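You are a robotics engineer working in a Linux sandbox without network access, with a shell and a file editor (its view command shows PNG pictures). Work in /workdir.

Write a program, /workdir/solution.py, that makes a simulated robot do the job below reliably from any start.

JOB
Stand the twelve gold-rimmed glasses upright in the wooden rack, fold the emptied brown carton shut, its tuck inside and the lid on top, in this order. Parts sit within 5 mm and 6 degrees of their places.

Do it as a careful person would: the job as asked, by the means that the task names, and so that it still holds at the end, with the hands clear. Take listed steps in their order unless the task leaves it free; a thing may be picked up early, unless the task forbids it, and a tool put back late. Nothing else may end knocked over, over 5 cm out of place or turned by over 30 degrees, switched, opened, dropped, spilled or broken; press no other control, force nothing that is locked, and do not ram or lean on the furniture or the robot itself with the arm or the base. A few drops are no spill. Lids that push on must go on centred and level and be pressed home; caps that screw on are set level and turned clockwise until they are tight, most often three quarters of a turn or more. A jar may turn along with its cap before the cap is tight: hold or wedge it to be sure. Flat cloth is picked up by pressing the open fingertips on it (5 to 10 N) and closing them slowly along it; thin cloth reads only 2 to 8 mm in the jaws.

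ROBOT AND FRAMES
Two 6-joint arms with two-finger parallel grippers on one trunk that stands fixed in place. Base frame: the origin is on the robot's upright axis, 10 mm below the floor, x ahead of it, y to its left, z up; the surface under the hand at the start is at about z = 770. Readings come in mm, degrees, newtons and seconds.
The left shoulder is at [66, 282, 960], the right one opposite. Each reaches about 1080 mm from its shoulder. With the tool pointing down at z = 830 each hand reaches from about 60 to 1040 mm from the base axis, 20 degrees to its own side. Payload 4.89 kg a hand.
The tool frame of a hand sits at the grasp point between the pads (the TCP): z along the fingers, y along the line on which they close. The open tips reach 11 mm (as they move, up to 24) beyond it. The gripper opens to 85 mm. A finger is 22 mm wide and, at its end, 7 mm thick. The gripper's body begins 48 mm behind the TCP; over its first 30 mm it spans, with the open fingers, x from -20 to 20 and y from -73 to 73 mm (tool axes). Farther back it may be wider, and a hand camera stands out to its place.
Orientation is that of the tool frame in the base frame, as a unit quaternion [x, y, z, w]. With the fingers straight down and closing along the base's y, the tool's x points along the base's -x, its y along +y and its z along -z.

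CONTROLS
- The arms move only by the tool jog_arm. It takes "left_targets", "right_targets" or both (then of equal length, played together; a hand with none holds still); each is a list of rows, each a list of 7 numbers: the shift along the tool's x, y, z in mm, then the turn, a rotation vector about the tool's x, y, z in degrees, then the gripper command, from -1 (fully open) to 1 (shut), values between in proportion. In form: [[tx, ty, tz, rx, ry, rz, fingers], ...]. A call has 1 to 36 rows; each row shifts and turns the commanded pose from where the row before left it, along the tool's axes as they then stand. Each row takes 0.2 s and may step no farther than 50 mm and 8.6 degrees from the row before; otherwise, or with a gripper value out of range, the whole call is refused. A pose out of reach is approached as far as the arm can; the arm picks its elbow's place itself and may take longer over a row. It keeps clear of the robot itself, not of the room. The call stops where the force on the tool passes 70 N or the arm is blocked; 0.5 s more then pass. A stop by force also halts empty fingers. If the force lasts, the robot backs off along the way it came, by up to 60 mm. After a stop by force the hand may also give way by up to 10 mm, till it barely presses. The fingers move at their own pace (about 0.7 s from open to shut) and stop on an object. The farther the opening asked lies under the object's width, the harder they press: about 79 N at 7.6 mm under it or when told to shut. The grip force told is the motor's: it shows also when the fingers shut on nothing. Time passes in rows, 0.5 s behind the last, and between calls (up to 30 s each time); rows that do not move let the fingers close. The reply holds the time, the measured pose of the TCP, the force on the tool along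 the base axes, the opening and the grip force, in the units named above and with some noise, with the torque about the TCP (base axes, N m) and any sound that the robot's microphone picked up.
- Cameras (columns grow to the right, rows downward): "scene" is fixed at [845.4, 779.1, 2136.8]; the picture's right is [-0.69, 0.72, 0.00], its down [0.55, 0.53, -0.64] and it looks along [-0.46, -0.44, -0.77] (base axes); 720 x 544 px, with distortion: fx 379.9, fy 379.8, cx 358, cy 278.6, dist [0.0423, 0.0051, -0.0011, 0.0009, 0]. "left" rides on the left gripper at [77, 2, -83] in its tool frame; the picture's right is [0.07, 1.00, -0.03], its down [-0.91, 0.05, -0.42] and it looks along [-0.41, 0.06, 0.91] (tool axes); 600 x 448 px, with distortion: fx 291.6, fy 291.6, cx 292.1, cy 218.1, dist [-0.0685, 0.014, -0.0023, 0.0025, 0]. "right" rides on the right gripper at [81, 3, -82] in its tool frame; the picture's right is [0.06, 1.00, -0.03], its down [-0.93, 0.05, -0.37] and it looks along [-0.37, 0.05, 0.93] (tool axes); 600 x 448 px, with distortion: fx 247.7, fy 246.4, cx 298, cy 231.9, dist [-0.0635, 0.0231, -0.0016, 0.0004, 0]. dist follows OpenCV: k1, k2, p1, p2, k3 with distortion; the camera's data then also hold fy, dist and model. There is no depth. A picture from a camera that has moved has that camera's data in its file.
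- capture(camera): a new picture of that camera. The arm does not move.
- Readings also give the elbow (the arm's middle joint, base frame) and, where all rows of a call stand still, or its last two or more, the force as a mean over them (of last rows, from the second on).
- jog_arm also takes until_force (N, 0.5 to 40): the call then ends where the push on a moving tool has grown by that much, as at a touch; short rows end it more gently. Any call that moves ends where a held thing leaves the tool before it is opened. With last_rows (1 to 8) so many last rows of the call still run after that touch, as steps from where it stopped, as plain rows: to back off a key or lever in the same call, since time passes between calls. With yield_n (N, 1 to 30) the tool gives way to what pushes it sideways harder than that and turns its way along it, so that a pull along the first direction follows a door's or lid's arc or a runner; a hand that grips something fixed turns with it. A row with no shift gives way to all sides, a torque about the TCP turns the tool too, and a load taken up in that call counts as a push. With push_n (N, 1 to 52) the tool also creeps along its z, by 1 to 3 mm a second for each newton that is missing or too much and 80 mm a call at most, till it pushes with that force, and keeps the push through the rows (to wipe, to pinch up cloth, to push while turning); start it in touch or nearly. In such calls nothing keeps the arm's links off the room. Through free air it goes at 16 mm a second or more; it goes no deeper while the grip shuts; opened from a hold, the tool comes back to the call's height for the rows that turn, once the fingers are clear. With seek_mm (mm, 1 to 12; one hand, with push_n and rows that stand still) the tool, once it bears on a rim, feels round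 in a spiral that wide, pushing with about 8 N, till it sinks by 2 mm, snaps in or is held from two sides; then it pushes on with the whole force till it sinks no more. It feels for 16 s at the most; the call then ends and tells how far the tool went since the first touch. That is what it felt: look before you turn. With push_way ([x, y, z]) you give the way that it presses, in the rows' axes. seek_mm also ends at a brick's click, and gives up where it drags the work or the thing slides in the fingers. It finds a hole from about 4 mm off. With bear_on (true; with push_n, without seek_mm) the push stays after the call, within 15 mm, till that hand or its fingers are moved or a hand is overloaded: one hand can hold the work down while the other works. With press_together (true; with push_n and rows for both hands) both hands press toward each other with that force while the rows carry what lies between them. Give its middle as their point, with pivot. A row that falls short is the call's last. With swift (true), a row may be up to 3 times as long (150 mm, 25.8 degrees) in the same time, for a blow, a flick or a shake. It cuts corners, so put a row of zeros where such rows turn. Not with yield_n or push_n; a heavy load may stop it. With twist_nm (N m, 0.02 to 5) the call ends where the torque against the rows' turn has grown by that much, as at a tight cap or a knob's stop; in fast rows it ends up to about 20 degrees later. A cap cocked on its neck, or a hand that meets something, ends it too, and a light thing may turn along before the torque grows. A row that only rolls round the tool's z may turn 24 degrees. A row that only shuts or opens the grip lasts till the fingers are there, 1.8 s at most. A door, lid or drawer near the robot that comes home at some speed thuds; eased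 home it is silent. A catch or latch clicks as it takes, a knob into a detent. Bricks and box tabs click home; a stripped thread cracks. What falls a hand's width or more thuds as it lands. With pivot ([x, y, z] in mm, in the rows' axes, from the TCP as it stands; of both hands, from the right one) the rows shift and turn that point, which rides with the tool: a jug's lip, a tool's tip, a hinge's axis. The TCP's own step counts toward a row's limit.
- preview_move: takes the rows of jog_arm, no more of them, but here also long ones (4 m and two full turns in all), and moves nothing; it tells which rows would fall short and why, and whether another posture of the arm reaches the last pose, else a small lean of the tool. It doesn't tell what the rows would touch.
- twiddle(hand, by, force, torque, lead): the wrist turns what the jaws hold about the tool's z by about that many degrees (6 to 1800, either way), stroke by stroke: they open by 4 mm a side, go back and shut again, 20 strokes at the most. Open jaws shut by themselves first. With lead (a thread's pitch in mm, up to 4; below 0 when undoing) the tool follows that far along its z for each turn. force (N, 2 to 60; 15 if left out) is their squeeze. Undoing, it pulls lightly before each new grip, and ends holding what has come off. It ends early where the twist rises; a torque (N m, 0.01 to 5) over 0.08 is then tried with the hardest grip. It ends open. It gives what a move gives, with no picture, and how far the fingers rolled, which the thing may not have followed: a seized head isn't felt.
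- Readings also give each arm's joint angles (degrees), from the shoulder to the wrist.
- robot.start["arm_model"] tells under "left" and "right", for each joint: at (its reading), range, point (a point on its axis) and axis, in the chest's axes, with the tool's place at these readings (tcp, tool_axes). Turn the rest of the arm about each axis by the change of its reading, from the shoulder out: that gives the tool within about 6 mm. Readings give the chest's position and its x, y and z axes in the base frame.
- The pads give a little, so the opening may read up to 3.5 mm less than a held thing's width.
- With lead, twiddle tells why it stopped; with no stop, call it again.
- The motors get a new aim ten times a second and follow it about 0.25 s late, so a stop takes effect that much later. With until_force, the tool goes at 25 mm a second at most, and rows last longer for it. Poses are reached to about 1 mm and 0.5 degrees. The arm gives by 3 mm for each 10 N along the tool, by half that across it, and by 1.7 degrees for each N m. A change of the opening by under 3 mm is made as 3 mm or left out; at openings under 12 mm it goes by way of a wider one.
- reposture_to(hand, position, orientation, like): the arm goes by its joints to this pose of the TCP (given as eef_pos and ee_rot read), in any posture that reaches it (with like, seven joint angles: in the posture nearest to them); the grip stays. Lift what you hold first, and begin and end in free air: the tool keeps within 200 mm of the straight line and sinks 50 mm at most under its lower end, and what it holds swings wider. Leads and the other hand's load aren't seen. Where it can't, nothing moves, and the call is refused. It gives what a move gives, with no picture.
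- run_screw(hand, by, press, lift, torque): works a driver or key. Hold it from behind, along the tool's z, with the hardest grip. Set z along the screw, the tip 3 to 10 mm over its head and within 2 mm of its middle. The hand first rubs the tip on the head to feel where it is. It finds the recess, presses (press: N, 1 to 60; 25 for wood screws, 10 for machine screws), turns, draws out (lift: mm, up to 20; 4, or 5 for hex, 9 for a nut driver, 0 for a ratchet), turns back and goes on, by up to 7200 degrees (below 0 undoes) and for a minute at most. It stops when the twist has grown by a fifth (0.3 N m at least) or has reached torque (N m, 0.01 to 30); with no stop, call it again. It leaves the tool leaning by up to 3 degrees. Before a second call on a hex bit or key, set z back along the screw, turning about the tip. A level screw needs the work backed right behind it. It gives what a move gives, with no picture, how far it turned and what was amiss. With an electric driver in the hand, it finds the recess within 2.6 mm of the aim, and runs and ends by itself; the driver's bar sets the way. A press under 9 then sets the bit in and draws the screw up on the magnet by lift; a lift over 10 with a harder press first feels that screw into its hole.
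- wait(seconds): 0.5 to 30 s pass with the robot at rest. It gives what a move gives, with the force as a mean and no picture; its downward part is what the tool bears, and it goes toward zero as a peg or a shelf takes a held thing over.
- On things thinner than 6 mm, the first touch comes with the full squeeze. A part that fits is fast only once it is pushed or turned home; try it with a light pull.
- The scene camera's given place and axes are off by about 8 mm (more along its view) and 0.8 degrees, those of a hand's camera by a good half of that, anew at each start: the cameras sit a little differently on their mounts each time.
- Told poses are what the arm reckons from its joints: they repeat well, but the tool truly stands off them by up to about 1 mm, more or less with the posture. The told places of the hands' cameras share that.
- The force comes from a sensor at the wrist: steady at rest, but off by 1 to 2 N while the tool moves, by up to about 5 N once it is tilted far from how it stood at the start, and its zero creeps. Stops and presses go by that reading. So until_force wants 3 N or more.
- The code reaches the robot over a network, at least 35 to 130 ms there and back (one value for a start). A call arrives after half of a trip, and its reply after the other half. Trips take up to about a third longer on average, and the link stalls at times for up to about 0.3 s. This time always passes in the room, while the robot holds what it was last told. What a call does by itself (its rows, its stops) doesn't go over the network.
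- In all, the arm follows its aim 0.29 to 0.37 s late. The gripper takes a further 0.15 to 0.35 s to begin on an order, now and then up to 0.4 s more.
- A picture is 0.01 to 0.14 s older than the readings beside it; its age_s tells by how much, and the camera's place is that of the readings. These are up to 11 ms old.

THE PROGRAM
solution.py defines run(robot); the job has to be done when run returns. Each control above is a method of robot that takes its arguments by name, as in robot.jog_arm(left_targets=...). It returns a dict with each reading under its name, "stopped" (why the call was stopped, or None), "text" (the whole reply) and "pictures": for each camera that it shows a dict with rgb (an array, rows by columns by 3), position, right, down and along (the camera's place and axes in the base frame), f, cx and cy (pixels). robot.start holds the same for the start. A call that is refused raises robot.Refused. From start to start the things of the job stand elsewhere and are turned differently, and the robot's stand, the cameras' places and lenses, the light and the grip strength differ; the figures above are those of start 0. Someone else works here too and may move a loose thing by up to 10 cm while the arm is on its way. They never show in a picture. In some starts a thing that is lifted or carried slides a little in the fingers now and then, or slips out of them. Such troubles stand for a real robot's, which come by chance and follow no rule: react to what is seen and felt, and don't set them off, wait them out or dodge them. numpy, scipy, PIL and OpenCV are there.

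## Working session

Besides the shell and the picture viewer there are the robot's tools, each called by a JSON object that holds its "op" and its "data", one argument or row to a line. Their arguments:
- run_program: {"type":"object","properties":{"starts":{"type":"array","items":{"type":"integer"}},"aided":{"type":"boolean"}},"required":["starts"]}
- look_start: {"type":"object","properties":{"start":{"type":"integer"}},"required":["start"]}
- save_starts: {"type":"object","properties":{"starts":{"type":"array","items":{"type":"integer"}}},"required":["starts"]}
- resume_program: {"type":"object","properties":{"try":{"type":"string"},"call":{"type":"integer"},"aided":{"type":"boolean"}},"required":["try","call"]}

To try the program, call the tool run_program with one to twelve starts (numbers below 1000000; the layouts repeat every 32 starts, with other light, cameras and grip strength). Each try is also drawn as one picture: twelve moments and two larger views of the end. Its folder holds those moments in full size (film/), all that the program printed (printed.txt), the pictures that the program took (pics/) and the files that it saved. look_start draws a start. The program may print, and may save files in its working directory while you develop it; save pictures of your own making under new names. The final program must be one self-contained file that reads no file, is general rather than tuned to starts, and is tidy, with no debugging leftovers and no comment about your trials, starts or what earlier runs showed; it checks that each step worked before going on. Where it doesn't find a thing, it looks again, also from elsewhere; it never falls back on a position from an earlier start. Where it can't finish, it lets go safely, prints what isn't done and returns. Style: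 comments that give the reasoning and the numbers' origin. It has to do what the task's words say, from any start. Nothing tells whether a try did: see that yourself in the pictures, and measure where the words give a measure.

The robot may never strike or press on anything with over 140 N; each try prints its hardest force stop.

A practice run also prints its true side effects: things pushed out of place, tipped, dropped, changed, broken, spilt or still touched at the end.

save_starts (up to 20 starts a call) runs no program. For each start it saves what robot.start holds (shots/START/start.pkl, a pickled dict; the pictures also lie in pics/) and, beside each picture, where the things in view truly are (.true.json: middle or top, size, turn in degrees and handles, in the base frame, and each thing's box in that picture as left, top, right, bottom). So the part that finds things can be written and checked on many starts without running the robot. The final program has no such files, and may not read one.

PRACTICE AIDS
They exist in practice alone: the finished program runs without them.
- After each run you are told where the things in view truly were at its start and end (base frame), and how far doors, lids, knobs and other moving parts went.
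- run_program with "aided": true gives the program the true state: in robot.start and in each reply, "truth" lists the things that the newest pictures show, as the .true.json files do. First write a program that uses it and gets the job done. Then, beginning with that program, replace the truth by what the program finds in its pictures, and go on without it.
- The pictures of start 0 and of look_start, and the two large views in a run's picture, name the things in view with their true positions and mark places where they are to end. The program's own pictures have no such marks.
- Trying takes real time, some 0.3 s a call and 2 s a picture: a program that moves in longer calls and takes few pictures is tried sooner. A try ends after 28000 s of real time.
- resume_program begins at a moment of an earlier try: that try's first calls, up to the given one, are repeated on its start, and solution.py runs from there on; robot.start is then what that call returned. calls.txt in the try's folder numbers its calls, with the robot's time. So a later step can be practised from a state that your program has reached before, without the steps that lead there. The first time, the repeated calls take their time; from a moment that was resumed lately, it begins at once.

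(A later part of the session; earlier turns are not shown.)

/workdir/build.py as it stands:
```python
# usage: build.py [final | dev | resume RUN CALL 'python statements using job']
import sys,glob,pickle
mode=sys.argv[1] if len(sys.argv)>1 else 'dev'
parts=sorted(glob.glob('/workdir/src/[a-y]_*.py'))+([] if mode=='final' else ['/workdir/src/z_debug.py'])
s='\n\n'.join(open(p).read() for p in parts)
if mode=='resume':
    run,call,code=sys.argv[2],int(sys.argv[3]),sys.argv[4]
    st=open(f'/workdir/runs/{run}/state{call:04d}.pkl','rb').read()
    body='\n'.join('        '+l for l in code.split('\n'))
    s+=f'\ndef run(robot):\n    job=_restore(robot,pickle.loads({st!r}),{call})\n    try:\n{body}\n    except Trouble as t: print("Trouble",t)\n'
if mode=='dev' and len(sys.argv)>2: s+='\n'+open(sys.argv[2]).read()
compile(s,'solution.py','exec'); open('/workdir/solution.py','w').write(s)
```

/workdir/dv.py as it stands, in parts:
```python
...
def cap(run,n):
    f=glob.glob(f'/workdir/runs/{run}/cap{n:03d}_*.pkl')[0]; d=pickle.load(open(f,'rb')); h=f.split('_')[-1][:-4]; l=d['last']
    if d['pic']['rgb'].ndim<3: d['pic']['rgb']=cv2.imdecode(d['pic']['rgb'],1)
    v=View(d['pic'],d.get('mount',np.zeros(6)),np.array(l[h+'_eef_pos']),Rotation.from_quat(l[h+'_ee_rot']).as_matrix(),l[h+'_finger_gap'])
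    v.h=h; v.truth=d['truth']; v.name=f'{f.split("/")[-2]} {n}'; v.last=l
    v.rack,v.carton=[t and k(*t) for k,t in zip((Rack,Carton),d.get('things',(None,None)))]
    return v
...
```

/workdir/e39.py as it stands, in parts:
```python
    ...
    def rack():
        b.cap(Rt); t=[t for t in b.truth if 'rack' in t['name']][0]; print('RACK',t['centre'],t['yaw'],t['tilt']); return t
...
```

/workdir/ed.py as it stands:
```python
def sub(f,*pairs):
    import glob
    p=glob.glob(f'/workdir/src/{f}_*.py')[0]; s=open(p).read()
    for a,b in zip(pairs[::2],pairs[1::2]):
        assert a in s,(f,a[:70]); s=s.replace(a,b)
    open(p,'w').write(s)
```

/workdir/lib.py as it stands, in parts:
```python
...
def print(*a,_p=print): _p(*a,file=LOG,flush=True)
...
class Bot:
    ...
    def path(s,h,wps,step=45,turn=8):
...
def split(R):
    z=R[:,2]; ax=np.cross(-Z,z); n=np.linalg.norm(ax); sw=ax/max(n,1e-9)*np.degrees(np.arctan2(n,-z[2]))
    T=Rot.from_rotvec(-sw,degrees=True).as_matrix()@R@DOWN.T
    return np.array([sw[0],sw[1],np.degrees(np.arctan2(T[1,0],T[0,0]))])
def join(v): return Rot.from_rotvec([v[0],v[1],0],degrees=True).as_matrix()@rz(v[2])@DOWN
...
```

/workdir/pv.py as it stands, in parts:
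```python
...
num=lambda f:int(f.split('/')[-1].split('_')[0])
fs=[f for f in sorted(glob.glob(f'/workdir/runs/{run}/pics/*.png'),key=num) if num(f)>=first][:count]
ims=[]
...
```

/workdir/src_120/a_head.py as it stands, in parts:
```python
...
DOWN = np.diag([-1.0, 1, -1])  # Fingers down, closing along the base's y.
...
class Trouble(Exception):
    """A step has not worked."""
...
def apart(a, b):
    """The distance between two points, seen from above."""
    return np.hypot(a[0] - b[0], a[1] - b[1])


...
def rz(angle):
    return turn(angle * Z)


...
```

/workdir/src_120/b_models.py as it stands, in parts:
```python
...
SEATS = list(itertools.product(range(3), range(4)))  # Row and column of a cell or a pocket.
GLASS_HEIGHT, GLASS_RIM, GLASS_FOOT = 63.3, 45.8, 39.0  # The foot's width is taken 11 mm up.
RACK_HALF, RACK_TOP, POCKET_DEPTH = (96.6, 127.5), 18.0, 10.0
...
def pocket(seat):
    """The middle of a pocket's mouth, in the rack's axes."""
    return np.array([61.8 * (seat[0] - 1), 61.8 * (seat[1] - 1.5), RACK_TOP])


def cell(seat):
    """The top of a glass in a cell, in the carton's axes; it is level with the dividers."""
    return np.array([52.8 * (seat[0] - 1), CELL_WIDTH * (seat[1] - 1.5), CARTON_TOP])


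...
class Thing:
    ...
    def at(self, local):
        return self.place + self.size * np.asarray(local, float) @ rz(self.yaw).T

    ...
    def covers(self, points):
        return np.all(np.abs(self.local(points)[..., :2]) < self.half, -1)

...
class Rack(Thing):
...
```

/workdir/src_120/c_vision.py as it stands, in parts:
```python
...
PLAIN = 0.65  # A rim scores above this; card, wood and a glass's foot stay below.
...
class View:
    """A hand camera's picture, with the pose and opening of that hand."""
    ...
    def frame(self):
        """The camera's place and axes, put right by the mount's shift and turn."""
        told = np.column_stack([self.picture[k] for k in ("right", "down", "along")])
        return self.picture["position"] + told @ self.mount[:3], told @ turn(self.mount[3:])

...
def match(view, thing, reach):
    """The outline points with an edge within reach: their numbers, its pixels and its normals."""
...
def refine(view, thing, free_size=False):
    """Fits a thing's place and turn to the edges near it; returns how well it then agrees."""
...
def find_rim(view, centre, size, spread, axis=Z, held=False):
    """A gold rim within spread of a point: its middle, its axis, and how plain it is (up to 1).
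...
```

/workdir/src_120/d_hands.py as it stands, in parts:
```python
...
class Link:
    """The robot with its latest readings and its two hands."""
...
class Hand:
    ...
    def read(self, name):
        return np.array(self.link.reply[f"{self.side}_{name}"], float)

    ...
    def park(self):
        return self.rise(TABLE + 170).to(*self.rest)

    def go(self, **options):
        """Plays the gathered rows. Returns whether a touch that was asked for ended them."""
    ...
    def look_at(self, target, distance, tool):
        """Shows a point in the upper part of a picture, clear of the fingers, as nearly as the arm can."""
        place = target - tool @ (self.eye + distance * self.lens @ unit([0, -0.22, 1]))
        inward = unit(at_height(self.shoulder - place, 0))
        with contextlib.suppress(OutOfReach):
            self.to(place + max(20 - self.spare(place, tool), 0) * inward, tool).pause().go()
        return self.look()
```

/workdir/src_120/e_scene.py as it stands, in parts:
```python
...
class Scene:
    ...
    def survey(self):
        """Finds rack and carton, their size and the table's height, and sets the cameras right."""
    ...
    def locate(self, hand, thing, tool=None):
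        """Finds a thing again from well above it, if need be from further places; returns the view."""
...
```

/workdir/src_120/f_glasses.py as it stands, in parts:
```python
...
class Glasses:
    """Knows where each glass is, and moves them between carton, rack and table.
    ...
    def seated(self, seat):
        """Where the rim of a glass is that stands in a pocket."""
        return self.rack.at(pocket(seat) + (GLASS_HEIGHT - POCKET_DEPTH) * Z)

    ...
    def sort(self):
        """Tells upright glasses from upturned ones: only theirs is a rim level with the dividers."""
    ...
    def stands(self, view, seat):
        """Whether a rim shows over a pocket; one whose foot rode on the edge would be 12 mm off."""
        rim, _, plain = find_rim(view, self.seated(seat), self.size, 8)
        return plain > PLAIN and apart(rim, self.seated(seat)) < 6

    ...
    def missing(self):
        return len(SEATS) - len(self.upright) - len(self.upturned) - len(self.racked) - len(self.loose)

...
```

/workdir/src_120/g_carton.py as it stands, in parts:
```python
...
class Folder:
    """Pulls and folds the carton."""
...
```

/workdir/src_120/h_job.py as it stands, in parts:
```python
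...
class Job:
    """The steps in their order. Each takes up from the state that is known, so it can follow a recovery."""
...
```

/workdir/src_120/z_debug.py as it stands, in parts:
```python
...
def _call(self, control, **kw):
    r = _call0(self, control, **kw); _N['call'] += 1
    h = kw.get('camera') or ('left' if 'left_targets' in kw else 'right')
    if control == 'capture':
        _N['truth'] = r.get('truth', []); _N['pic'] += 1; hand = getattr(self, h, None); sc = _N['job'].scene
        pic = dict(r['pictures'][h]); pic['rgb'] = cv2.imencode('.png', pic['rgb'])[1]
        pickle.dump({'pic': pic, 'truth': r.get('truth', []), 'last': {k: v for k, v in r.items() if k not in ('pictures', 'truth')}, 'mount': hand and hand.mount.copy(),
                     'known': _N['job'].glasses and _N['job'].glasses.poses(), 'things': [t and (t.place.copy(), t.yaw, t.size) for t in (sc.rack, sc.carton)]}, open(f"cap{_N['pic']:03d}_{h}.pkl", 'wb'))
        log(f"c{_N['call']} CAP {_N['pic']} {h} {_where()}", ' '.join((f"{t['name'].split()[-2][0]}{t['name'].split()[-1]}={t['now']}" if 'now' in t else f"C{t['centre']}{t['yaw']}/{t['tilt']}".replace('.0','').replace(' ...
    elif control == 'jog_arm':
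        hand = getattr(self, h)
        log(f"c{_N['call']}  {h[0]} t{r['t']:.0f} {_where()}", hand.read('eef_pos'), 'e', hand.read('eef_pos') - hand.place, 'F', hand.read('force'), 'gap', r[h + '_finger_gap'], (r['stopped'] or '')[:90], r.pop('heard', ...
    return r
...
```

View /workdir/v/a.png

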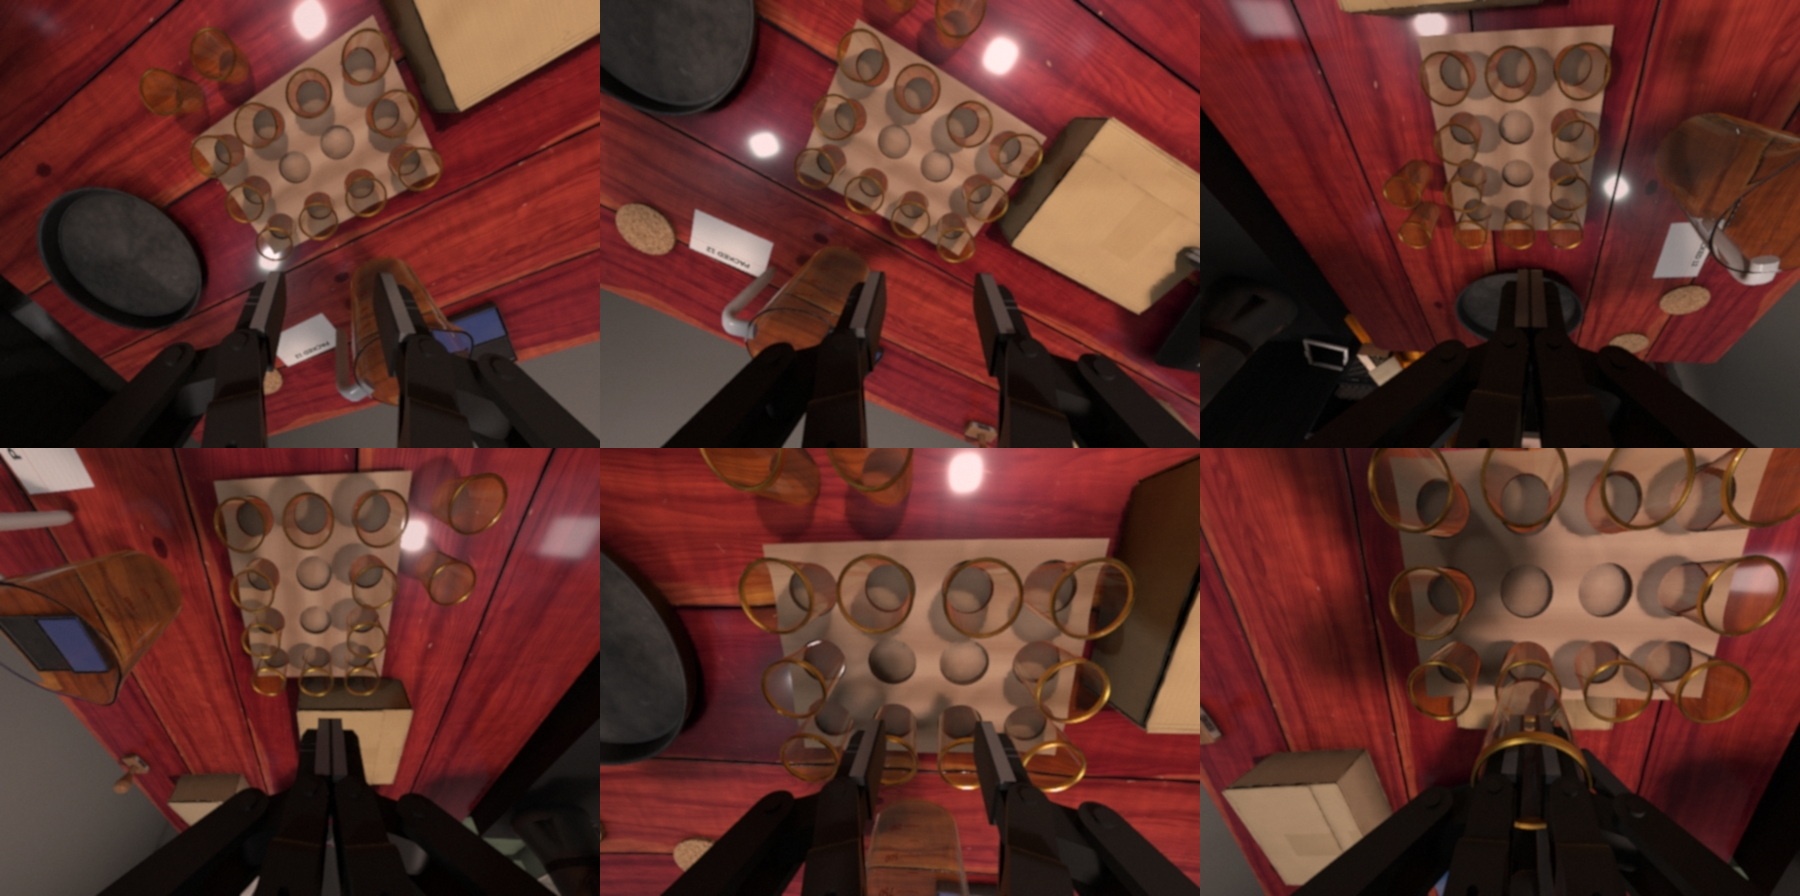

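View /workdir/runs/120_start233/film.png

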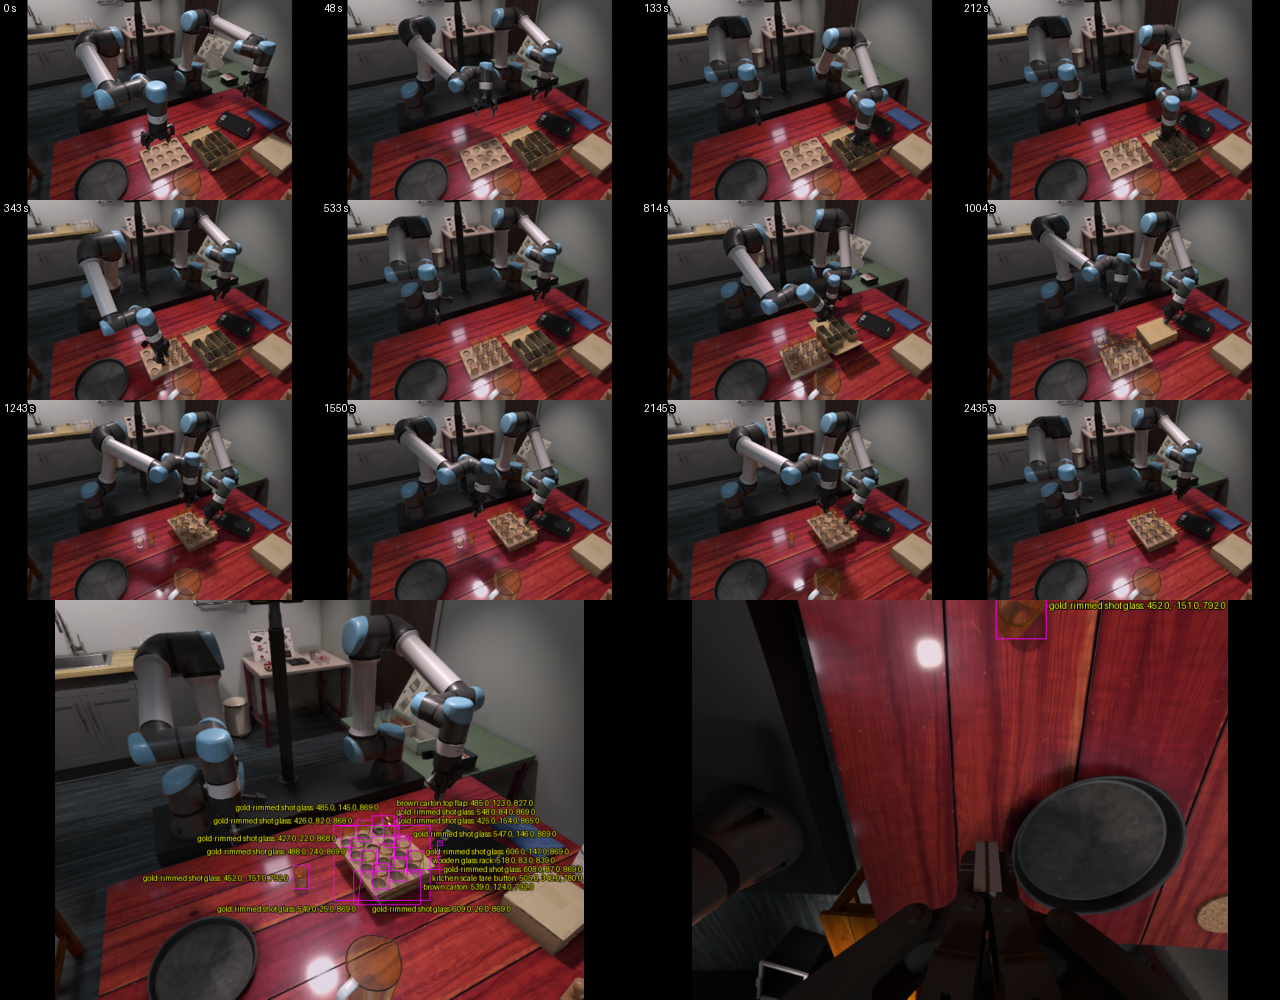

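```bash
cd /workdir && python3 - <<'EOF'
import cv2,numpy as np,glob
d='runs/120_start233'
caps=[l.split()[0] for l in open(d+'/calls.txt') if 'capture' in l]
nums=sorted(int(f.split('/')[-1].split('_')[0]) for f in glob.glob(d+'/pics/*.png'))[3:]
m=dict(zip(nums,caps)); print(len(nums),len(caps),{k:m[k] for k in (453,455,474,485,487,538,541,553,559,567)})
ims=[cv2.imread(f'{d}/pics/{n}_right.png') for n in (485,487,490,494,541,559)]
cv2.imwrite('v/a.png',np.vstack([np.hstack(ims[:3]),np.hstack(ims[3:])]))
EOF
```

```text
324 324 {453: '400', 455: '402', 474: '420', 485: '430', 487: '432', 538: '481', 541: '484', 553: '495', 559: '501', 567: '509'}
```

View /workdir/v/a.png

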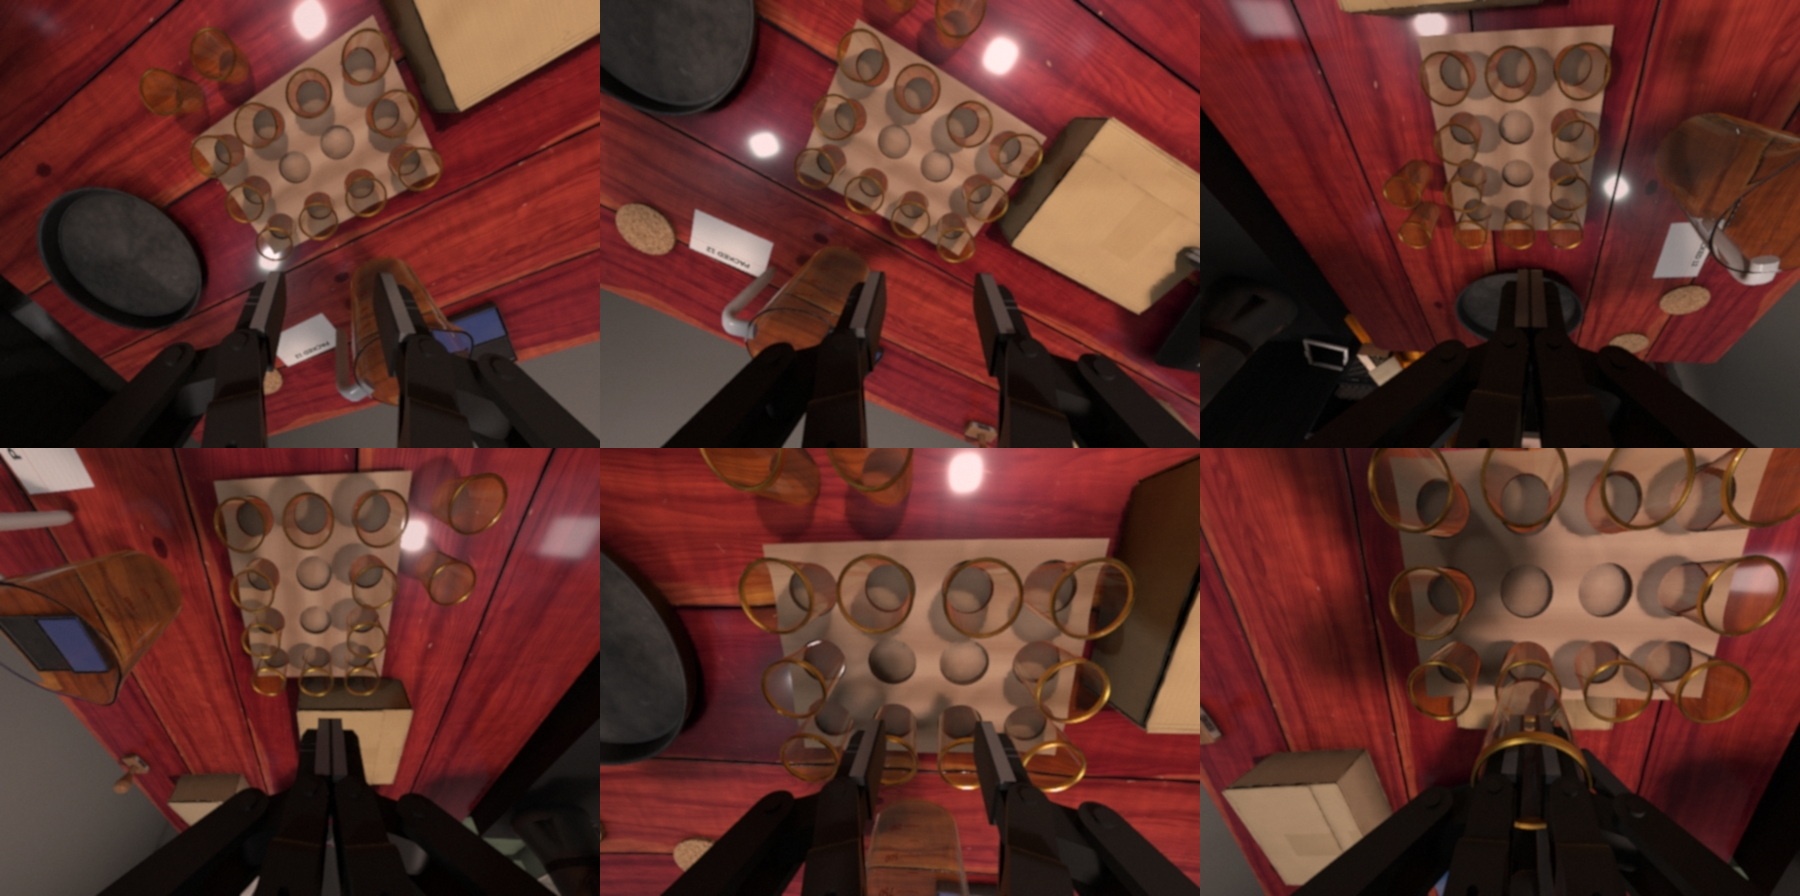

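```bash
cd /workdir && cp solution.py /tmp/final_120.py && cat > solution.py <<'EOF'
def run(robot):
    r = robot.capture(camera="right")
    for t in r.get("truth", []):
        if 'rack' in t['name'] or 'shot' in t['name']: print(t['name'][-5:], t['centre'], t['yaw'], t['tilt'], t['foot_top_z'])
EOF
```

```text
(no output)
```

{"op": "resume_program", "data": {
  "try": "120_start233",
  "call": 432,
  "aided": true
}}

```text
start 233: the program ran to its end; ended at 972 s after 1 calls; force stops 0; side effects: dozen carton lid is still touched; picture: runs/121_start233/film.png
truly, at the start (base frame, mm): wooden glass rack middle [593.0, -119.0, 769.0], turned -89.0 degrees; gold-rimmed shot glass middle [724.0, 232.0, 793.0], turned -89.0 degrees; gold-rimmed shot glass middle [725.0, 182.0, 793.0], turned -89.0 degrees; gold-rimmed shot glass middle [726.0, 131.0, 793.0], turned -89.0 degrees; gold-rimmed shot glass middle [728.0, 81.0, 793.0], turned -89.0 degrees; gold-rimmed shot glass middle [672.0, 231.0, 793.0], turned -89.0 degrees; gold-rimmed shot glass middle [673.0, 180.0, 793.0], turned -89.0 degrees; gold-rimmed shot glass middle [675.0, 130.0, 793.0], turned -89.0 degrees; gold-rimmed shot glass middle [676.0, 80.0, 793.0], turned -89.0 degrees; gold-rimmed shot glass middle [620.0, 229.0, 793.0], turned -89.0 degrees; gold-rimmed shot glass middle [622.0, 179.0, 793.0], turned -89.0 degrees; gold-rimmed shot glass middle [623.0, 129.0, 793.0], turned -89.0 degrees; gold-rimmed shot glass middle [624.0, 78.0, 793.0], turned -89.0 degrees; brown carton middle [674.0, 155.0, 792.0], turned -89.0 degrees; measuring jug middle [826.0, -142.0, 833.0], turned -74.0 degrees; kitchen scale middle [562.0, 433.0, 769.0], turned -67.0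 degrees
truly, at the end (base frame, mm): wooden glass rack middle [594.0, -118.0, 769.0], turned -89.0 degrees; gold-rimmed shot glass middle [654.0, -26.0, 799.0], turned -89.0 degrees; gold-rimmed shot glass middle [534.0, -210.0, 799.0], turned 54.0 degrees; gold-rimmed shot glass middle [533.0, -151.0, 799.0], turned -89.0 degrees; gold-rimmed shot glass middle [596.0, -210.0, 799.0], turned 51.0 degrees; gold-rimmed shot glass middle [456.0, -151.0, 792.0], turned 133.0 degrees; gold-rimmed shot glass middle [454.0, -219.0, 792.0], turned -1.0 degrees; gold-rimmed shot glass middle [656.0, -208.0, 799.0], turned 55.0 degrees; gold-rimmed shot glass middle [592.0, -26.0, 799.0], turned -89.0 degrees; gold-rimmed shot glass middle [535.0, -89.0, 799.0], turned -89.0 degrees; gold-rimmed shot glass middle [655.0, -147.0, 799.0], turned 54.0 degrees; gold-rimmed shot glass middle [534.0, -28.0, 799.0], turned -89.0 degrees; gold-rimmed shot glass middle [655.0, -88.0, 799.0], turned 51.0 degrees; brown carton middle [537.0, 127.0, 792.0], turned -89.0 degrees; brown carton slotted tuck middle [509.0, 126.0, 817.0], turned to 2.6 degrees (shut 0.0, open 80.0); brown carton lid middle [556.0, 127.0, 829.0], turned to -0.0 degrees (shut 0.0, open 100.0)
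truly, parts that move: spare carton top flap turns from 0 (shut) to 100 (open) degrees: -0 at the start, -0 to -0 on the way, -0 at the end; brown carton lid turns from 0 (shut) to 100 (open) degrees: 60 at the start, -0 to 60.4 on the way, -0 at the end; kitchen scale tare button slides from 0 (shut) to 2 (open) mm: -0 at the start, -0 to -0 on the way, -0 at the end; brown carton front wall turns from 0 (shut) to 90 (open) degrees: 90 at the start, 90 to 90 on the way, 90 at the end; brown carton back wall turns from 0 (shut) to 90 (open) degrees: 40.1 at the start, 40.1 to 44 on the way, 44 at the end; brown carton slotted tuck turns from 0 (shut) to 80 (open) degrees: 40 at the start, -0.4 to 40.1 on the way, 2.6 at the end; brown carton top flap turns from 0 (shut) to 100 (open) degrees: 87.2 at the start, -0 to 91.2 on the way, -0 at the end
 rack [594.0, -118.0, 769.0] -89.0 0 [760.0, 778.0]
glass [654.0, -26.0, 799.0] -89.0 0 [768.0, 830.0]
glass [534.0, -210.0, 799.0] 54.0 0 [768.0, 830.0]
glass [533.0, -151.0, 799.0] -89.0 0 [768.0, 830.0]
glass [596.0, -210.0, 799.0] 51.0 0 [768.0, 830.0]
glass [456.0, -151.0, 792.0] 133.0 0 [761.0, 823.0]
glass [454.0, -219.0, 792.0] -1.0 0 [761.0, 823.0]
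glass [656.0, -208.0, 799.0] 55.0 0 [768.0, 830.0]
glass [592.0, -26.0, 799.0] -89.0 0 [768.0, 830.0]
glass [535.0, -89.0, 799.0] -89.0 0 [768.0, 830.0]
glass [655.0, -147.0, 799.0] 54.0 0 [768.0, 830.0]
glass [534.0, -28.0, 799.0] -89.0 0 [768.0, 830.0]
glass [655.0, -88.0, 799.0] 51.0 0 [768.0, 830.0]
```

```bash
cd /workdir && cp /tmp/final_120.py solution.py
```

```text
(no output)
```

{"op": "save_starts", "data": {
  "starts": [233]
}}

```text
shots/233: start.pkl, pics/000_scene.true.json, pics/000_right.true.json, pics/000_left.true.json
```

```bash
cd /workdir && cmp solution.py /tmp/final_120.py; cat > rp.py <<'EOF'
# offline replay of a final run's pictures
import glob,json,pickle,cv2,numpy as np
from scipy.spatial.transform import Rotation
exec('\n\n'.join(open(p).read() for p in sorted(glob.glob('/workdir/src/[a-y]_*.py'))))
np.set_printoptions(precision=1,suppress=True,linewidth=200)
num=lambda f:int(f.split('/')[-1].split('_')[0])
def load(f):
    p=json.load(open(f[:-3]+'json')); p={k:np.array(v) if isinstance(v,list) else v for k,v in p.items()}; p['rgb']=cv2.imread(f)[...,::-1]; return p
class Fake:
    class Refused(Exception): pass
    def __init__(s,run):
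        s.start=pickle.load(open(f"/workdir/shots/{run.split('start')[1]}/start.pkl",'rb'))
        s.files=sorted(glob.glob(f'/workdir/runs/{run}/pics/*.png'),key=num)[3:]; s.k=0; s.gap=85
    def seek(s,n): s.k=[num(f) for f in s.files].index(n)
    def jog_arm(s,**k): return {'stopped':None,'text':''}
    def capture(s,camera):
        f=s.files[s.k]; s.k+=1; assert camera in f,(f,camera)
        p=load(f); h=getattr(s.link,camera)
        tool=np.column_stack([p[k] for k in ('right','down','along')])@h.lens.T
        return {'pictures':{camera:p},camera+'_eef_pos':p['position']-tool@h.eye,camera+'_ee_rot':Rotation.from_matrix(tool).as_quat(),camera+'_finger_gap':s.gap}
def begin(run):
    r=Fake(run); r.link=Link(r); j=Job(r.link); j.scene.survey(); j.glasses=Glasses(j.scene); return r,j
EOF
cat > /tmp/t.py <<'EOF'
from rp import *
r,j=begin('120_start233'); s,g=j.scene,j.glasses
print(s.rack.place,s.rack.yaw,s.size,j.right.mount)
r.gap=43; r.seek(485)
for k in range(2):
    v=s.locate(j.right,s.rack); print('rack',s.rack.place,round(s.rack.yaw,1))
    for seat in SEATS:
        rim,_,q=find_rim(v,g.seated(seat),s.size,8); print('  ',seat,(rim-g.seated(seat))[:2],round(q,2))
EOF
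PYTHONPATH=. python3 /tmp/t.py
```

```text
Traceback (most recent call last):
  File "/tmp/t.py", line 1, in <module>
    from rp import *
  File "/workdir/rp.py", line 2, in <module>
    import glob,json,pickle,cv2,numpy as np
ModuleNotFoundError: No module named 'cv2'
```

```bash
cd /workdir && echo "$PYTHONPATH"; cp /tmp/t.py t51.py && python3 t51.py
```

```text
[ 593.4 -119.2  760. ] 0.6751950174176735 0.9797170599604741 [-3.3  1.1  3.2 -0.1 -0.2 -0.3]
rack [ 594.3 -118.8  760. ] 0.8
   (0, 0) [-1.3  0.5] 0.66
   (0, 1) [-0.8 -1. ] 0.76
   (0, 2) [ 0.2 -0.8] 0.76
   (0, 3) [ 1.8 -0.9] 0.8
   (1, 0) [1.4 0.2] 0.68
   (1, 1) [-3.8 -3.6] 0.05
   (1, 2) [-8.2  1.3] 0.09
   (1, 3) [-0.4  0.8] 0.89
   (2, 0) [1.6 0.8] 0.42
   (2, 1) [-0.8  0.8] 0.63
   (2, 2) [ 0.7 -0.6] 0.72
   (2, 3) [ 0.5 -0.1] 0.84
rack [ 594.6 -118.9  760. ] 0.9
   (0, 0) [-1.1  1.1] 0.83
   (0, 1) [-1.5 -1. ] 0.73
   (0, 2) [1.2 0.2] 0.59
   (0, 3) [2.2 0.7] 0.8
   (1, 0) [1.2 0.3] 0.8
   (1, 1) [1.9 2.5] 0.06
   (1, 2) [ 4.9 10.1] 0.07
   (1, 3) [-0.1  1.7] 0.76
   (2, 0) [0.1 1.3] 0.77
   (2, 1) [-0.4  1.4] 0.64
   (2, 2) [-0.5 -0.9] 0.62
   (2, 3) [1.1 0.2] 0.78
```

```bash
cd /workdir && cat > t52.py <<'EOF'
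from rp import *
import re,os
rows=[]
for lg in sorted(glob.glob('runs/*/log.txt')):
    d=os.path.dirname(lg)
    if int(d[5:8])<84: continue
    for l in open(lg):
        m=re.match(r'c\d+ CAP (\d+) (\w+) (\S+)',l)
        if not m: continue
        kind='count' if 'count_racked' in m[3] else 'after' if m[3].startswith('look<stand_in_rack') else None
        if not kind: continue
        f=f'{d}/cap{int(m[1]):03d}_{m[2]}.pkl'
        if not os.path.exists(f): continue
        c=pickle.load(open(f,'rb'))
        if not c['truth']: continue
        p=dict(c['pic']); p['rgb']=cv2.imdecode(p['rgb'],1); h=m[2]; L=c['last']
        v=View(p,c['mount'],np.array(L[h+'_eef_pos']),Rotation.from_quat(L[h+'_ee_rot']).as_matrix(),L[h+'_finger_gap'])
        rack=Rack(*c['things'][0]); tr=[t for t in c['truth'] if 'rack' in t['name']]
        if not tr or apart(tr[0]['centre'],rack.place)>3: continue
        refine(v,rack)
        gl=[t for t in c['truth'] if 'shot' in t['name']]
        if not gl: continue
        tops={s:rack.at(pocket(s)+(GLASS_HEIGHT-POCKET_DEPTH)*Z) for s in SEATS}
        seats=SEATS if kind=='count' else [min(SEATS,key=lambda s:apart(tops[s],v.place))]
        for s in seats:
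            top=tops[s]; mid=top-GLASS_HEIGHT*rack.size/2*Z
            t=min(gl,key=lambda t:np.linalg.norm(t['centre']-mid)); dist=np.linalg.norm(t['centre']-mid)
            rim,_,q=find_rim(v,top,rack.size,8)
            rows.append((kind,'full' if dist<5 and t['tilt']<7 else 'odd' if dist<45 else 'empty',q,apart(rim,top),dist,t['tilt'],f,s))
pickle.dump(rows,open('/tmp/rows.pkl','wb'))
for kind in ('count','after'):
    for st in ('full','empty','odd'):
        q=np.array([r[2] for r in rows if r[:2]==(kind,st) and (r[3]<6 or st=='full')])
        n=sum(r[:2]==(kind,st) for r in rows)
        print(kind,st,n,len(q),len(q) and [round(x,2) for x in np.percentile(q,[0,1,5,50,95,99,100]).tolist()])
for r in rows:
    if r[1]=='odd' or r[1]=='empty' and r[2]>0.3: print(r[0],r[1],*[round(float(x),2) for x in r[2:6]],r[6][5:],r[7])
EOF
timeout 550 python3 t52.py | head -70
```

```text
count full 1810 1810 [0.0, 0.51, 0.82, 0.99, 1.0, 1.0, 1.0]
count empty 552 161 [-0.06, -0.02, 0.03, 0.08, 0.35, 0.47, 0.48]
count odd 14 1 [0.19, 0.19, 0.19, 0.19, 0.19, 0.19, 0.19]
after full 430 430 [0.87, 0.94, 0.99, 1.0, 1.0, 1.0, 1.0]
after empty 0 0 0
after odd 1 0 0
after odd 0.37 9.59 15.4 58.0 084_start83/cap050_right.pkl (1, 1)
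count empty 0.43 11.05 58.09 0.0 084_start83/cap051_right.pkl (0, 0)
count odd 0.23 9.48 15.37 58.0 084_start83/cap051_right.pkl (1, 1)
count empty 0.4 7.96 58.67 0.0 084_start83/cap052_right.pkl (0, 0)
count odd 0.21 8.73 15.57 58.0 084_start83/cap052_right.pkl (1, 1)
count empty 0.42 10.98 58.43 0.0 084_start83/cap114_right.pkl (0, 0)
count odd 0.24 9.08 15.42 58.0 084_start83/cap114_right.pkl (1, 1)
count empty 0.41 8.09 58.86 0.0 084_start83/cap115_right.pkl (0, 0)
count odd 0.24 8.99 15.77 58.0 084_start83/cap115_right.pkl (1, 1)
count empty 0.38 10.76 58.26 0.0 084_start83/cap177_right.pkl (0, 0)
count odd 0.21 7.97 15.45 58.0 084_start83/cap177_right.pkl (1, 1)
count empty 0.41 7.95 58.66 0.0 084_start83/cap178_right.pkl (0, 0)
count odd 0.21 8.56 15.57 58.0 084_start83/cap178_right.pkl (1, 1)
count empty 0.46 8.18 323.34 0.0 084_start94/cap017_right.pkl (0, 0)
count empty 0.47 11.94 180.29 180.0 084_start94/cap017_right.pkl (0, 3)
count empty 0.44 9.24 265.63 180.0 084_start94/cap017_right.pkl (2, 0)
count empty 0.48 13.37 111.81 0.0 084_start94/cap017_right.pkl (2, 3)
count empty 0.41 10.85 58.38 0.0 093_start83/cap001_right.pkl (0, 0)
count odd 0.24 9.96 15.49 58.0 093_start83/cap001_right.pkl (1, 1)
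count empty 0.4 8.16 58.69 0.0 093_start83/cap002_right.pkl (0, 0)
count odd 0.33 10.53 15.48 58.0 093_start83/cap002_right.pkl (1, 1)
count empty 0.45 12.61 284.33 180.0 096_start114/cap018_right.pkl (2, 0)
count empty 0.32 12.38 129.37 180.0 096_start114/cap018_right.pkl (2, 3)
count empty 0.49 12.38 301.67 180.0 101_start104/cap015_right.pkl (0, 0)
count empty 0.43 10.8 124.81 180.0 101_start104/cap015_right.pkl (0, 3)
count empty 0.33 4.42 248.57 180.0 101_start104/cap015_right.pkl (2, 1)
count empty 0.32 12.74 190.12 0.0 101_start104/cap015_right.pkl (2, 2)
count empty 0.48 11.79 130.01 0.0 101_start104/cap015_right.pkl (2, 3)
count empty 0.44 7.81 301.41 180.0 101_start104/cap016_right.pkl (0, 0)
count empty 0.5 12.49 124.58 180.0 101_start104/cap016_right.pkl (0, 3)
count empty 0.31 7.14 116.07 180.0 101_start104/cap016_right.pkl (1, 3)
count empty 0.47 8.35 306.84 180.0 101_start104/cap016_right.pkl (2, 0)
count empty 0.35 3.3 248.27 180.0 101_start104/cap016_right.pkl (2, 1)
count empty 0.35 3.12 189.79 0.0 101_start104/cap016_right.pkl (2, 2)
count empty 0.36 9.99 129.69 0.0 101_start104/cap016_right.pkl (2, 3)
count empty 0.44 11.14 59.57 0.0 101_start104/cap041_right.pkl (0, 3)
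count empty 0.35 5.94 87.98 0.0 101_start104/cap041_right.pkl (2, 1)
count empty 0.35 11.58 62.22 0.0 101_start104/cap041_right.pkl (2, 2)
count empty 0.49 11.71 61.34 0.0 101_start104/cap041_right.pkl (2, 3)
count empty 0.34 6.46 59.81 0.0 101_start104/cap042_right.pkl (0, 3)
count empty 0.47 8.32 121.74 0.0 101_start104/cap042_right.pkl (2, 0)
count empty 0.36 9.06 87.7 0.0 101_start104/cap042_right.pkl (2, 1)
count empty 0.36 4.59 62.05 0.0 101_start104/cap042_right.pkl (2, 2)
count empty 0.49 13.59 61.18 0.0 101_start104/cap042_right.pkl (2, 3)
count empty 0.32 4.98 60.38 0.0 101_start104/cap074_right.pkl (1, 0)
count empty 0.32 8.25 62.95 0.0 101_start106/cap035_right.pkl (2, 2)
count empty 0.36 10.06 60.84 0.0 101_start110/cap041_right.pkl (0, 0)
count empty 0.47 2.24 122.21 0.0 101_start110/cap041_right.pkl (2, 0)
count empty 0.49 12.52 61.16 0.0 101_start110/cap066_right.pkl (0, 0)
count empty 0.37 10.01 60.95 0.0 101_start110/cap067_right.pkl (0, 0)
count empty 0.48 2.27 122.33 0.0 101_start110/cap067_right.pkl (2, 0)
count empty 0.36 10.39 60.86 0.0 101_start110/cap085_right.pkl (0, 0)
count empty 0.47 2.28 122.26 0.0 101_start110/cap085_right.pkl (2, 0)
count empty 0.44 9.1 64.42 0.0 105_start107/cap034_right.pkl (1, 0)
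count empty 0.44 14.35 66.43 0.0 105_start107/cap034_right.pkl (2, 3)
count empty 0.5 8.68 64.55 0.0 105_start107/cap059_right.pkl (1, 0)
count empty 0.32 13.79 64.1 0.0 105_start107/cap060_right.pkl (2, 2)
count empty 0.4 8.72 64.33 0.0 105_start107/cap086_right.pkl (1, 0)
count empty 0.45 8.98 64.35 0.0 105_start107/cap110_right.pkl (1, 0)
count empty 0.5 8.63 64.27 0.0 105_start107/cap124_right.pkl (1, 0)
count empty 0.31 8.53 64.37 0.0 105_start107/cap244_right.pkl (1, 0)
count empty 0.32 14.0 86.3 0.0 105_start109/cap034_right.pkl (2, 1)
count empty 0.38 8.61 59.72 0.0 105_start109/cap034_right.pkl (2, 2)
count empty 0.44 10.66 62.18 0.0 105_start109/cap035_right.pkl (0, 0)
```

```bash
cd /workdir && cat > /tmp/e.py <<'EOF'
from ed import sub
sub('f', '''        if not self.stands(view, seat):
''', '''        if self.rim_over(view, seat) < PLAIN:
''', '''    def stands(self, view, seat):
        """Whether a rim shows over a pocket; one whose foot rode on the edge would be 12 mm off."""
        rim, _, plain = find_rim(view, self.seated(seat), self.size, 8)
        return plain > PLAIN and apart(rim, self.seated(seat)) < 6
''', '''    def rim_over(self, view, seat):
        """How plainly a rim shows over a pocket; one whose foot rode on the edge would be 12 mm off."""
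        rim, _, plain = find_rim(view, self.seated(seat), self.size, 8)
        return plain if apart(rim, self.seated(seat)) < 6 else 0
''', '''        seat = min(SEATS, key=lambda seat: apart(self.carton.at(cell(seat)), middle))
        if abs(axis[2]) == 1 and np.linalg.norm(self.carton.at(cell(seat)) - middle - self.height / 2 * Z) < 8:
            (self.upright if axis[2] > 0 else self.upturned).insert(0, seat)
        else:
            self.loose.append((middle + self.height / 2 * axis, axis))
''', '''        top = middle + self.height / 2 * Z
        for seat in SEATS:
            if abs(axis[2]) == 1 and np.linalg.norm(self.carton.at(cell(seat)) - top) < 8:
                (self.upright if axis[2] > 0 else self.upturned).insert(0, seat)
                return
            if axis[2] == 1 and np.linalg.norm(self.seated(seat) - top) < 4:  # It has 3 mm of play there.
                self.racked.add(seat)
                return
        self.loose.append((middle + self.height / 2 * axis, axis))
''', '''        seen = set()
        for twist in (-30, 30):
            view = self.scene.locate(self.right, self.rack, rz(self.rack.yaw + twist) @ DOWN)
            seen |= {seat for seat in SEATS if self.stands(view, seat)}
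        self.racked = seen
        self.right.park().go()
''', '''        hand, seen = self.right, set()
        views = [self.scene.locate(hand, self.rack, rz(self.rack.yaw + twist) @ DOWN) for twist in (-30, 30)]
        for seat in SEATS:
            plain = max(self.rim_over(view, seat) for view in views)
            if 0.4 < plain < PLAIN:  # From afar, a blurred rim and the board's corner look alike.
                plain = self.rim_over(hand.look_at(self.seated(seat), 200, rz(self.rack.yaw) @ DOWN), seat)
            if plain > PLAIN:
                seen.add(seat)
        self.racked = seen
        hand.park().go()
''')
sub('h', '''        if glasses.missing():
            raise Trouble("a glass was not found")

    def undone''', '''        if glasses.missing():
            raise Trouble("a glass was not found")
        glasses.loose.sort(key=lambda glass: scene.rack.covers(glass[0]))  # Those that may block a pocket come next.

    def undone''')
EOF
python3 /tmp/e.py; grep -n "stands(" src/*.py; cat > t53.py <<'EOF'
from rp import *
import os
r,j=begin('120_start233'); s=j.scene
s.home=Rack(s.rack.place,s.rack.yaw,s.size); s.carton.place[:2]=[537,127]; s.carton.yaw=1.0
j.folder=Folder(s); j.shut=j.holding_lid=True; j.left.gap=0; j.right.gap=43.0
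plain=lambda o:{k:v for k,v in vars(o).items() if not isinstance(v,(Hand,Link,Scene,Thing,Glasses,Folder,Load))}
os.makedirs('st233',exist_ok=True)
pickle.dump({n:plain(o) for n,o in dict(job=j,scene=s,left=j.left,right=j.right,rack=s.rack,carton=s.carton,home=s.home,glasses=j.glasses,folder=j.folder).items()},open('st233/state0432.pkl','wb'))
EOF
python3 t53.py && python3 build.py resume ../st233 432 'job.recover(); print(len(job.glasses.racked), job.glasses.loose); job.work(); print(job.undone())'
```

```text
(no output)
```

{"op": "resume_program", "data": {
  "try": "120_start233",
  "call": 432
}}

```text
start 233: the program ran to its end; ended at 1251 s after 124 calls; force stops 0; side effects: none; picture: runs/123_start233/film.png
truly, at the start (base frame, mm): wooden glass rack middle [593.0, -119.0, 769.0], turned -89.0 degrees; gold-rimmed shot glass middle [724.0, 232.0, 793.0], turned -89.0 degrees; gold-rimmed shot glass middle [725.0, 182.0, 793.0], turned -89.0 degrees; gold-rimmed shot glass middle [726.0, 131.0, 793.0], turned -89.0 degrees; gold-rimmed shot glass middle [728.0, 81.0, 793.0], turned -89.0 degrees; gold-rimmed shot glass middle [672.0, 231.0, 793.0], turned -89.0 degrees; gold-rimmed shot glass middle [673.0, 180.0, 793.0], turned -89.0 degrees; gold-rimmed shot glass middle [675.0, 130.0, 793.0], turned -89.0 degrees; gold-rimmed shot glass middle [676.0, 80.0, 793.0], turned -89.0 degrees; gold-rimmed shot glass middle [620.0, 229.0, 793.0], turned -89.0 degrees; gold-rimmed shot glass middle [622.0, 179.0, 793.0], turned -89.0 degrees; gold-rimmed shot glass middle [623.0, 129.0, 793.0], turned -89.0 degrees; gold-rimmed shot glass middle [624.0, 78.0, 793.0], turned -89.0 degrees; brown carton middle [674.0, 155.0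, 792.0], turned -89.0 degrees; measuring jug middle [826.0, -142.0, 833.0], turned -74.0 degrees; kitchen scale middle [562.0, 433.0, 769.0], turned -67.0 degrees
truly, at the end (base frame, mm): wooden glass rack middle [517.0, 85.0, 839.0], turned 1.0 degrees; gold-rimmed shot glass middle [424.0, 144.0, 869.0], turned 1.0 degrees; gold-rimmed shot glass middle [610.0, 25.0, 869.0], turned 144.0 degrees; gold-rimmed shot glass middle [550.0, 24.0, 869.0], turned 1.0 degrees; gold-rimmed shot glass middle [609.0, 87.0, 869.0], turned 141.0 degrees; gold-rimmed shot glass middle [548.0, 85.0, 869.0], turned 132.0 degrees; gold-rimmed shot glass middle [486.0, 83.0, 869.0], turned -1.0 degrees; gold-rimmed shot glass middle [607.0, 147.0, 869.0], turned 145.0 degrees; gold-rimmed shot glass middle [425.0, 82.0, 868.0], turned 1.0 degrees; gold-rimmed shot glass middle [489.0, 25.0, 869.0], turned 2.0 degrees; gold-rimmed shot glass middle [546.0, 146.0, 869.0], turned 145.0 degrees; gold-rimmed shot glass middle [428.0, 24.0, 868.0], turned 2.0 degrees; gold-rimmed shot glass middle [486.0, 145.0, 869.0], turned 141.0 degrees; brown carton middle [537.0, 127.0, 792.0], turned -89.0 degrees; kitchen scale tare button middle [505.0, 349.0, 780.0], slid to -0.0 (shut 0.0, open 2.0); brown carton top flap middle [483.0, 126.0, 827.0], turned to -0.0 degrees (shut 0.0, open 100.0)
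truly, parts that move: brown carton slotted tuck turns from 0 (shut) to 80 (open) degrees: 2.6 at the start, 2.6 to 2.6 on the way, 2.6 at the end; brown carton lid turns from 0 (shut) to 100 (open) degrees: -0 at the start, -0 to -0 on the way, -0 at the end; brown carton back wall turns from 0 (shut) to 90 (open) degrees: -0 at the start, -0 to -0 on the way, -0 at the end; brown carton top flap turns from 0 (shut) to 100 (open) degrees: -0 at the start, -0 to -0 on the way, -0 at the end; kitchen scale tare button slides from 0 (shut) to 2 (open) mm: -0 at the start, -0 to -0 on the way, -0 at the end
10 [(array([ 454.7, -219.8,  819.7]), array([0., 0., 1.])), (array([ 456.5, -151.7,  819.5]), array([0., 0., 1.]))]
[]
```

```bash
cd /workdir && python3 build.py final && grep -A1 "CAP.*look_at<count_racked" runs/122_start233/log.txt | cut -c1-170
```

```text
grep: runs/122_start233/log.txt: No such file or directory
```

```bash
cd /workdir && ls runs | tail -5 && ls runs/122* && cat runs/122*/printed.txt | head -3; grep "CAP.*count_racked" runs/123_start233/log.txt | cut -c1-90; python3 build.py final && rm -rf src_124 && cp -r src src_124 && awk 'length>120' solution.py | wc -l && diff /tmp/final_120.py solution.py | wc -l && tail -5 solution.py
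```

```text
120_start233
120_start234
120_start235
121_start233
123_start233
c438 CAP 1 right look<look_at<locate<count_racked<recover 
c440 CAP 2 right look<look_at<locate<count_racked<recover 
c548 CAP 38 right look<look_at<locate<count_racked<work 
c550 CAP 39 right look<look_at<locate<count_racked<work 
0
50
            stages.append(job.undone())
            if stages.count(stages[-1]) == 4:
                job.give_up()
                break
    print("Not done: " + "; ".join(job.undone()) if job.undone() else "Done.")ls: cannot access 'runs/122*': No such file or directory
```

```bash
cd /workdir && python3 build.py resume ../st233 432 'g=job.glasses; r0=Glasses.rim_over
def doubtful(self, view, seat):
    if np.linalg.norm(view.frame()[0]-self.seated(seat))>235 and view.frame()[0][2]-self.seated(seat)[2]>235: return 0.5
    q=r0(self,view,seat); print(seat, round(float(q),2), end="; "); return q
c0=Glasses.count_racked
def count(self):
    Glasses.rim_over=doubtful; c0(self); Glasses.rim_over=r0; print("counted", len(self.racked))
job.free_hands(); count(g)
g.racked.discard((2,1)); g.loose=[(np.array([454.7,-219.8,821.]),Z),(np.array([456.5,-151.7,821.]),Z)]
print("search", g.look_for_one(job.right, job.scene.rack.place), len(g.racked), len(g.loose)); job.right.park().go()
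Glasses.count_racked=count
job.work(); print(job.undone())'
```

```text
(no output)
```

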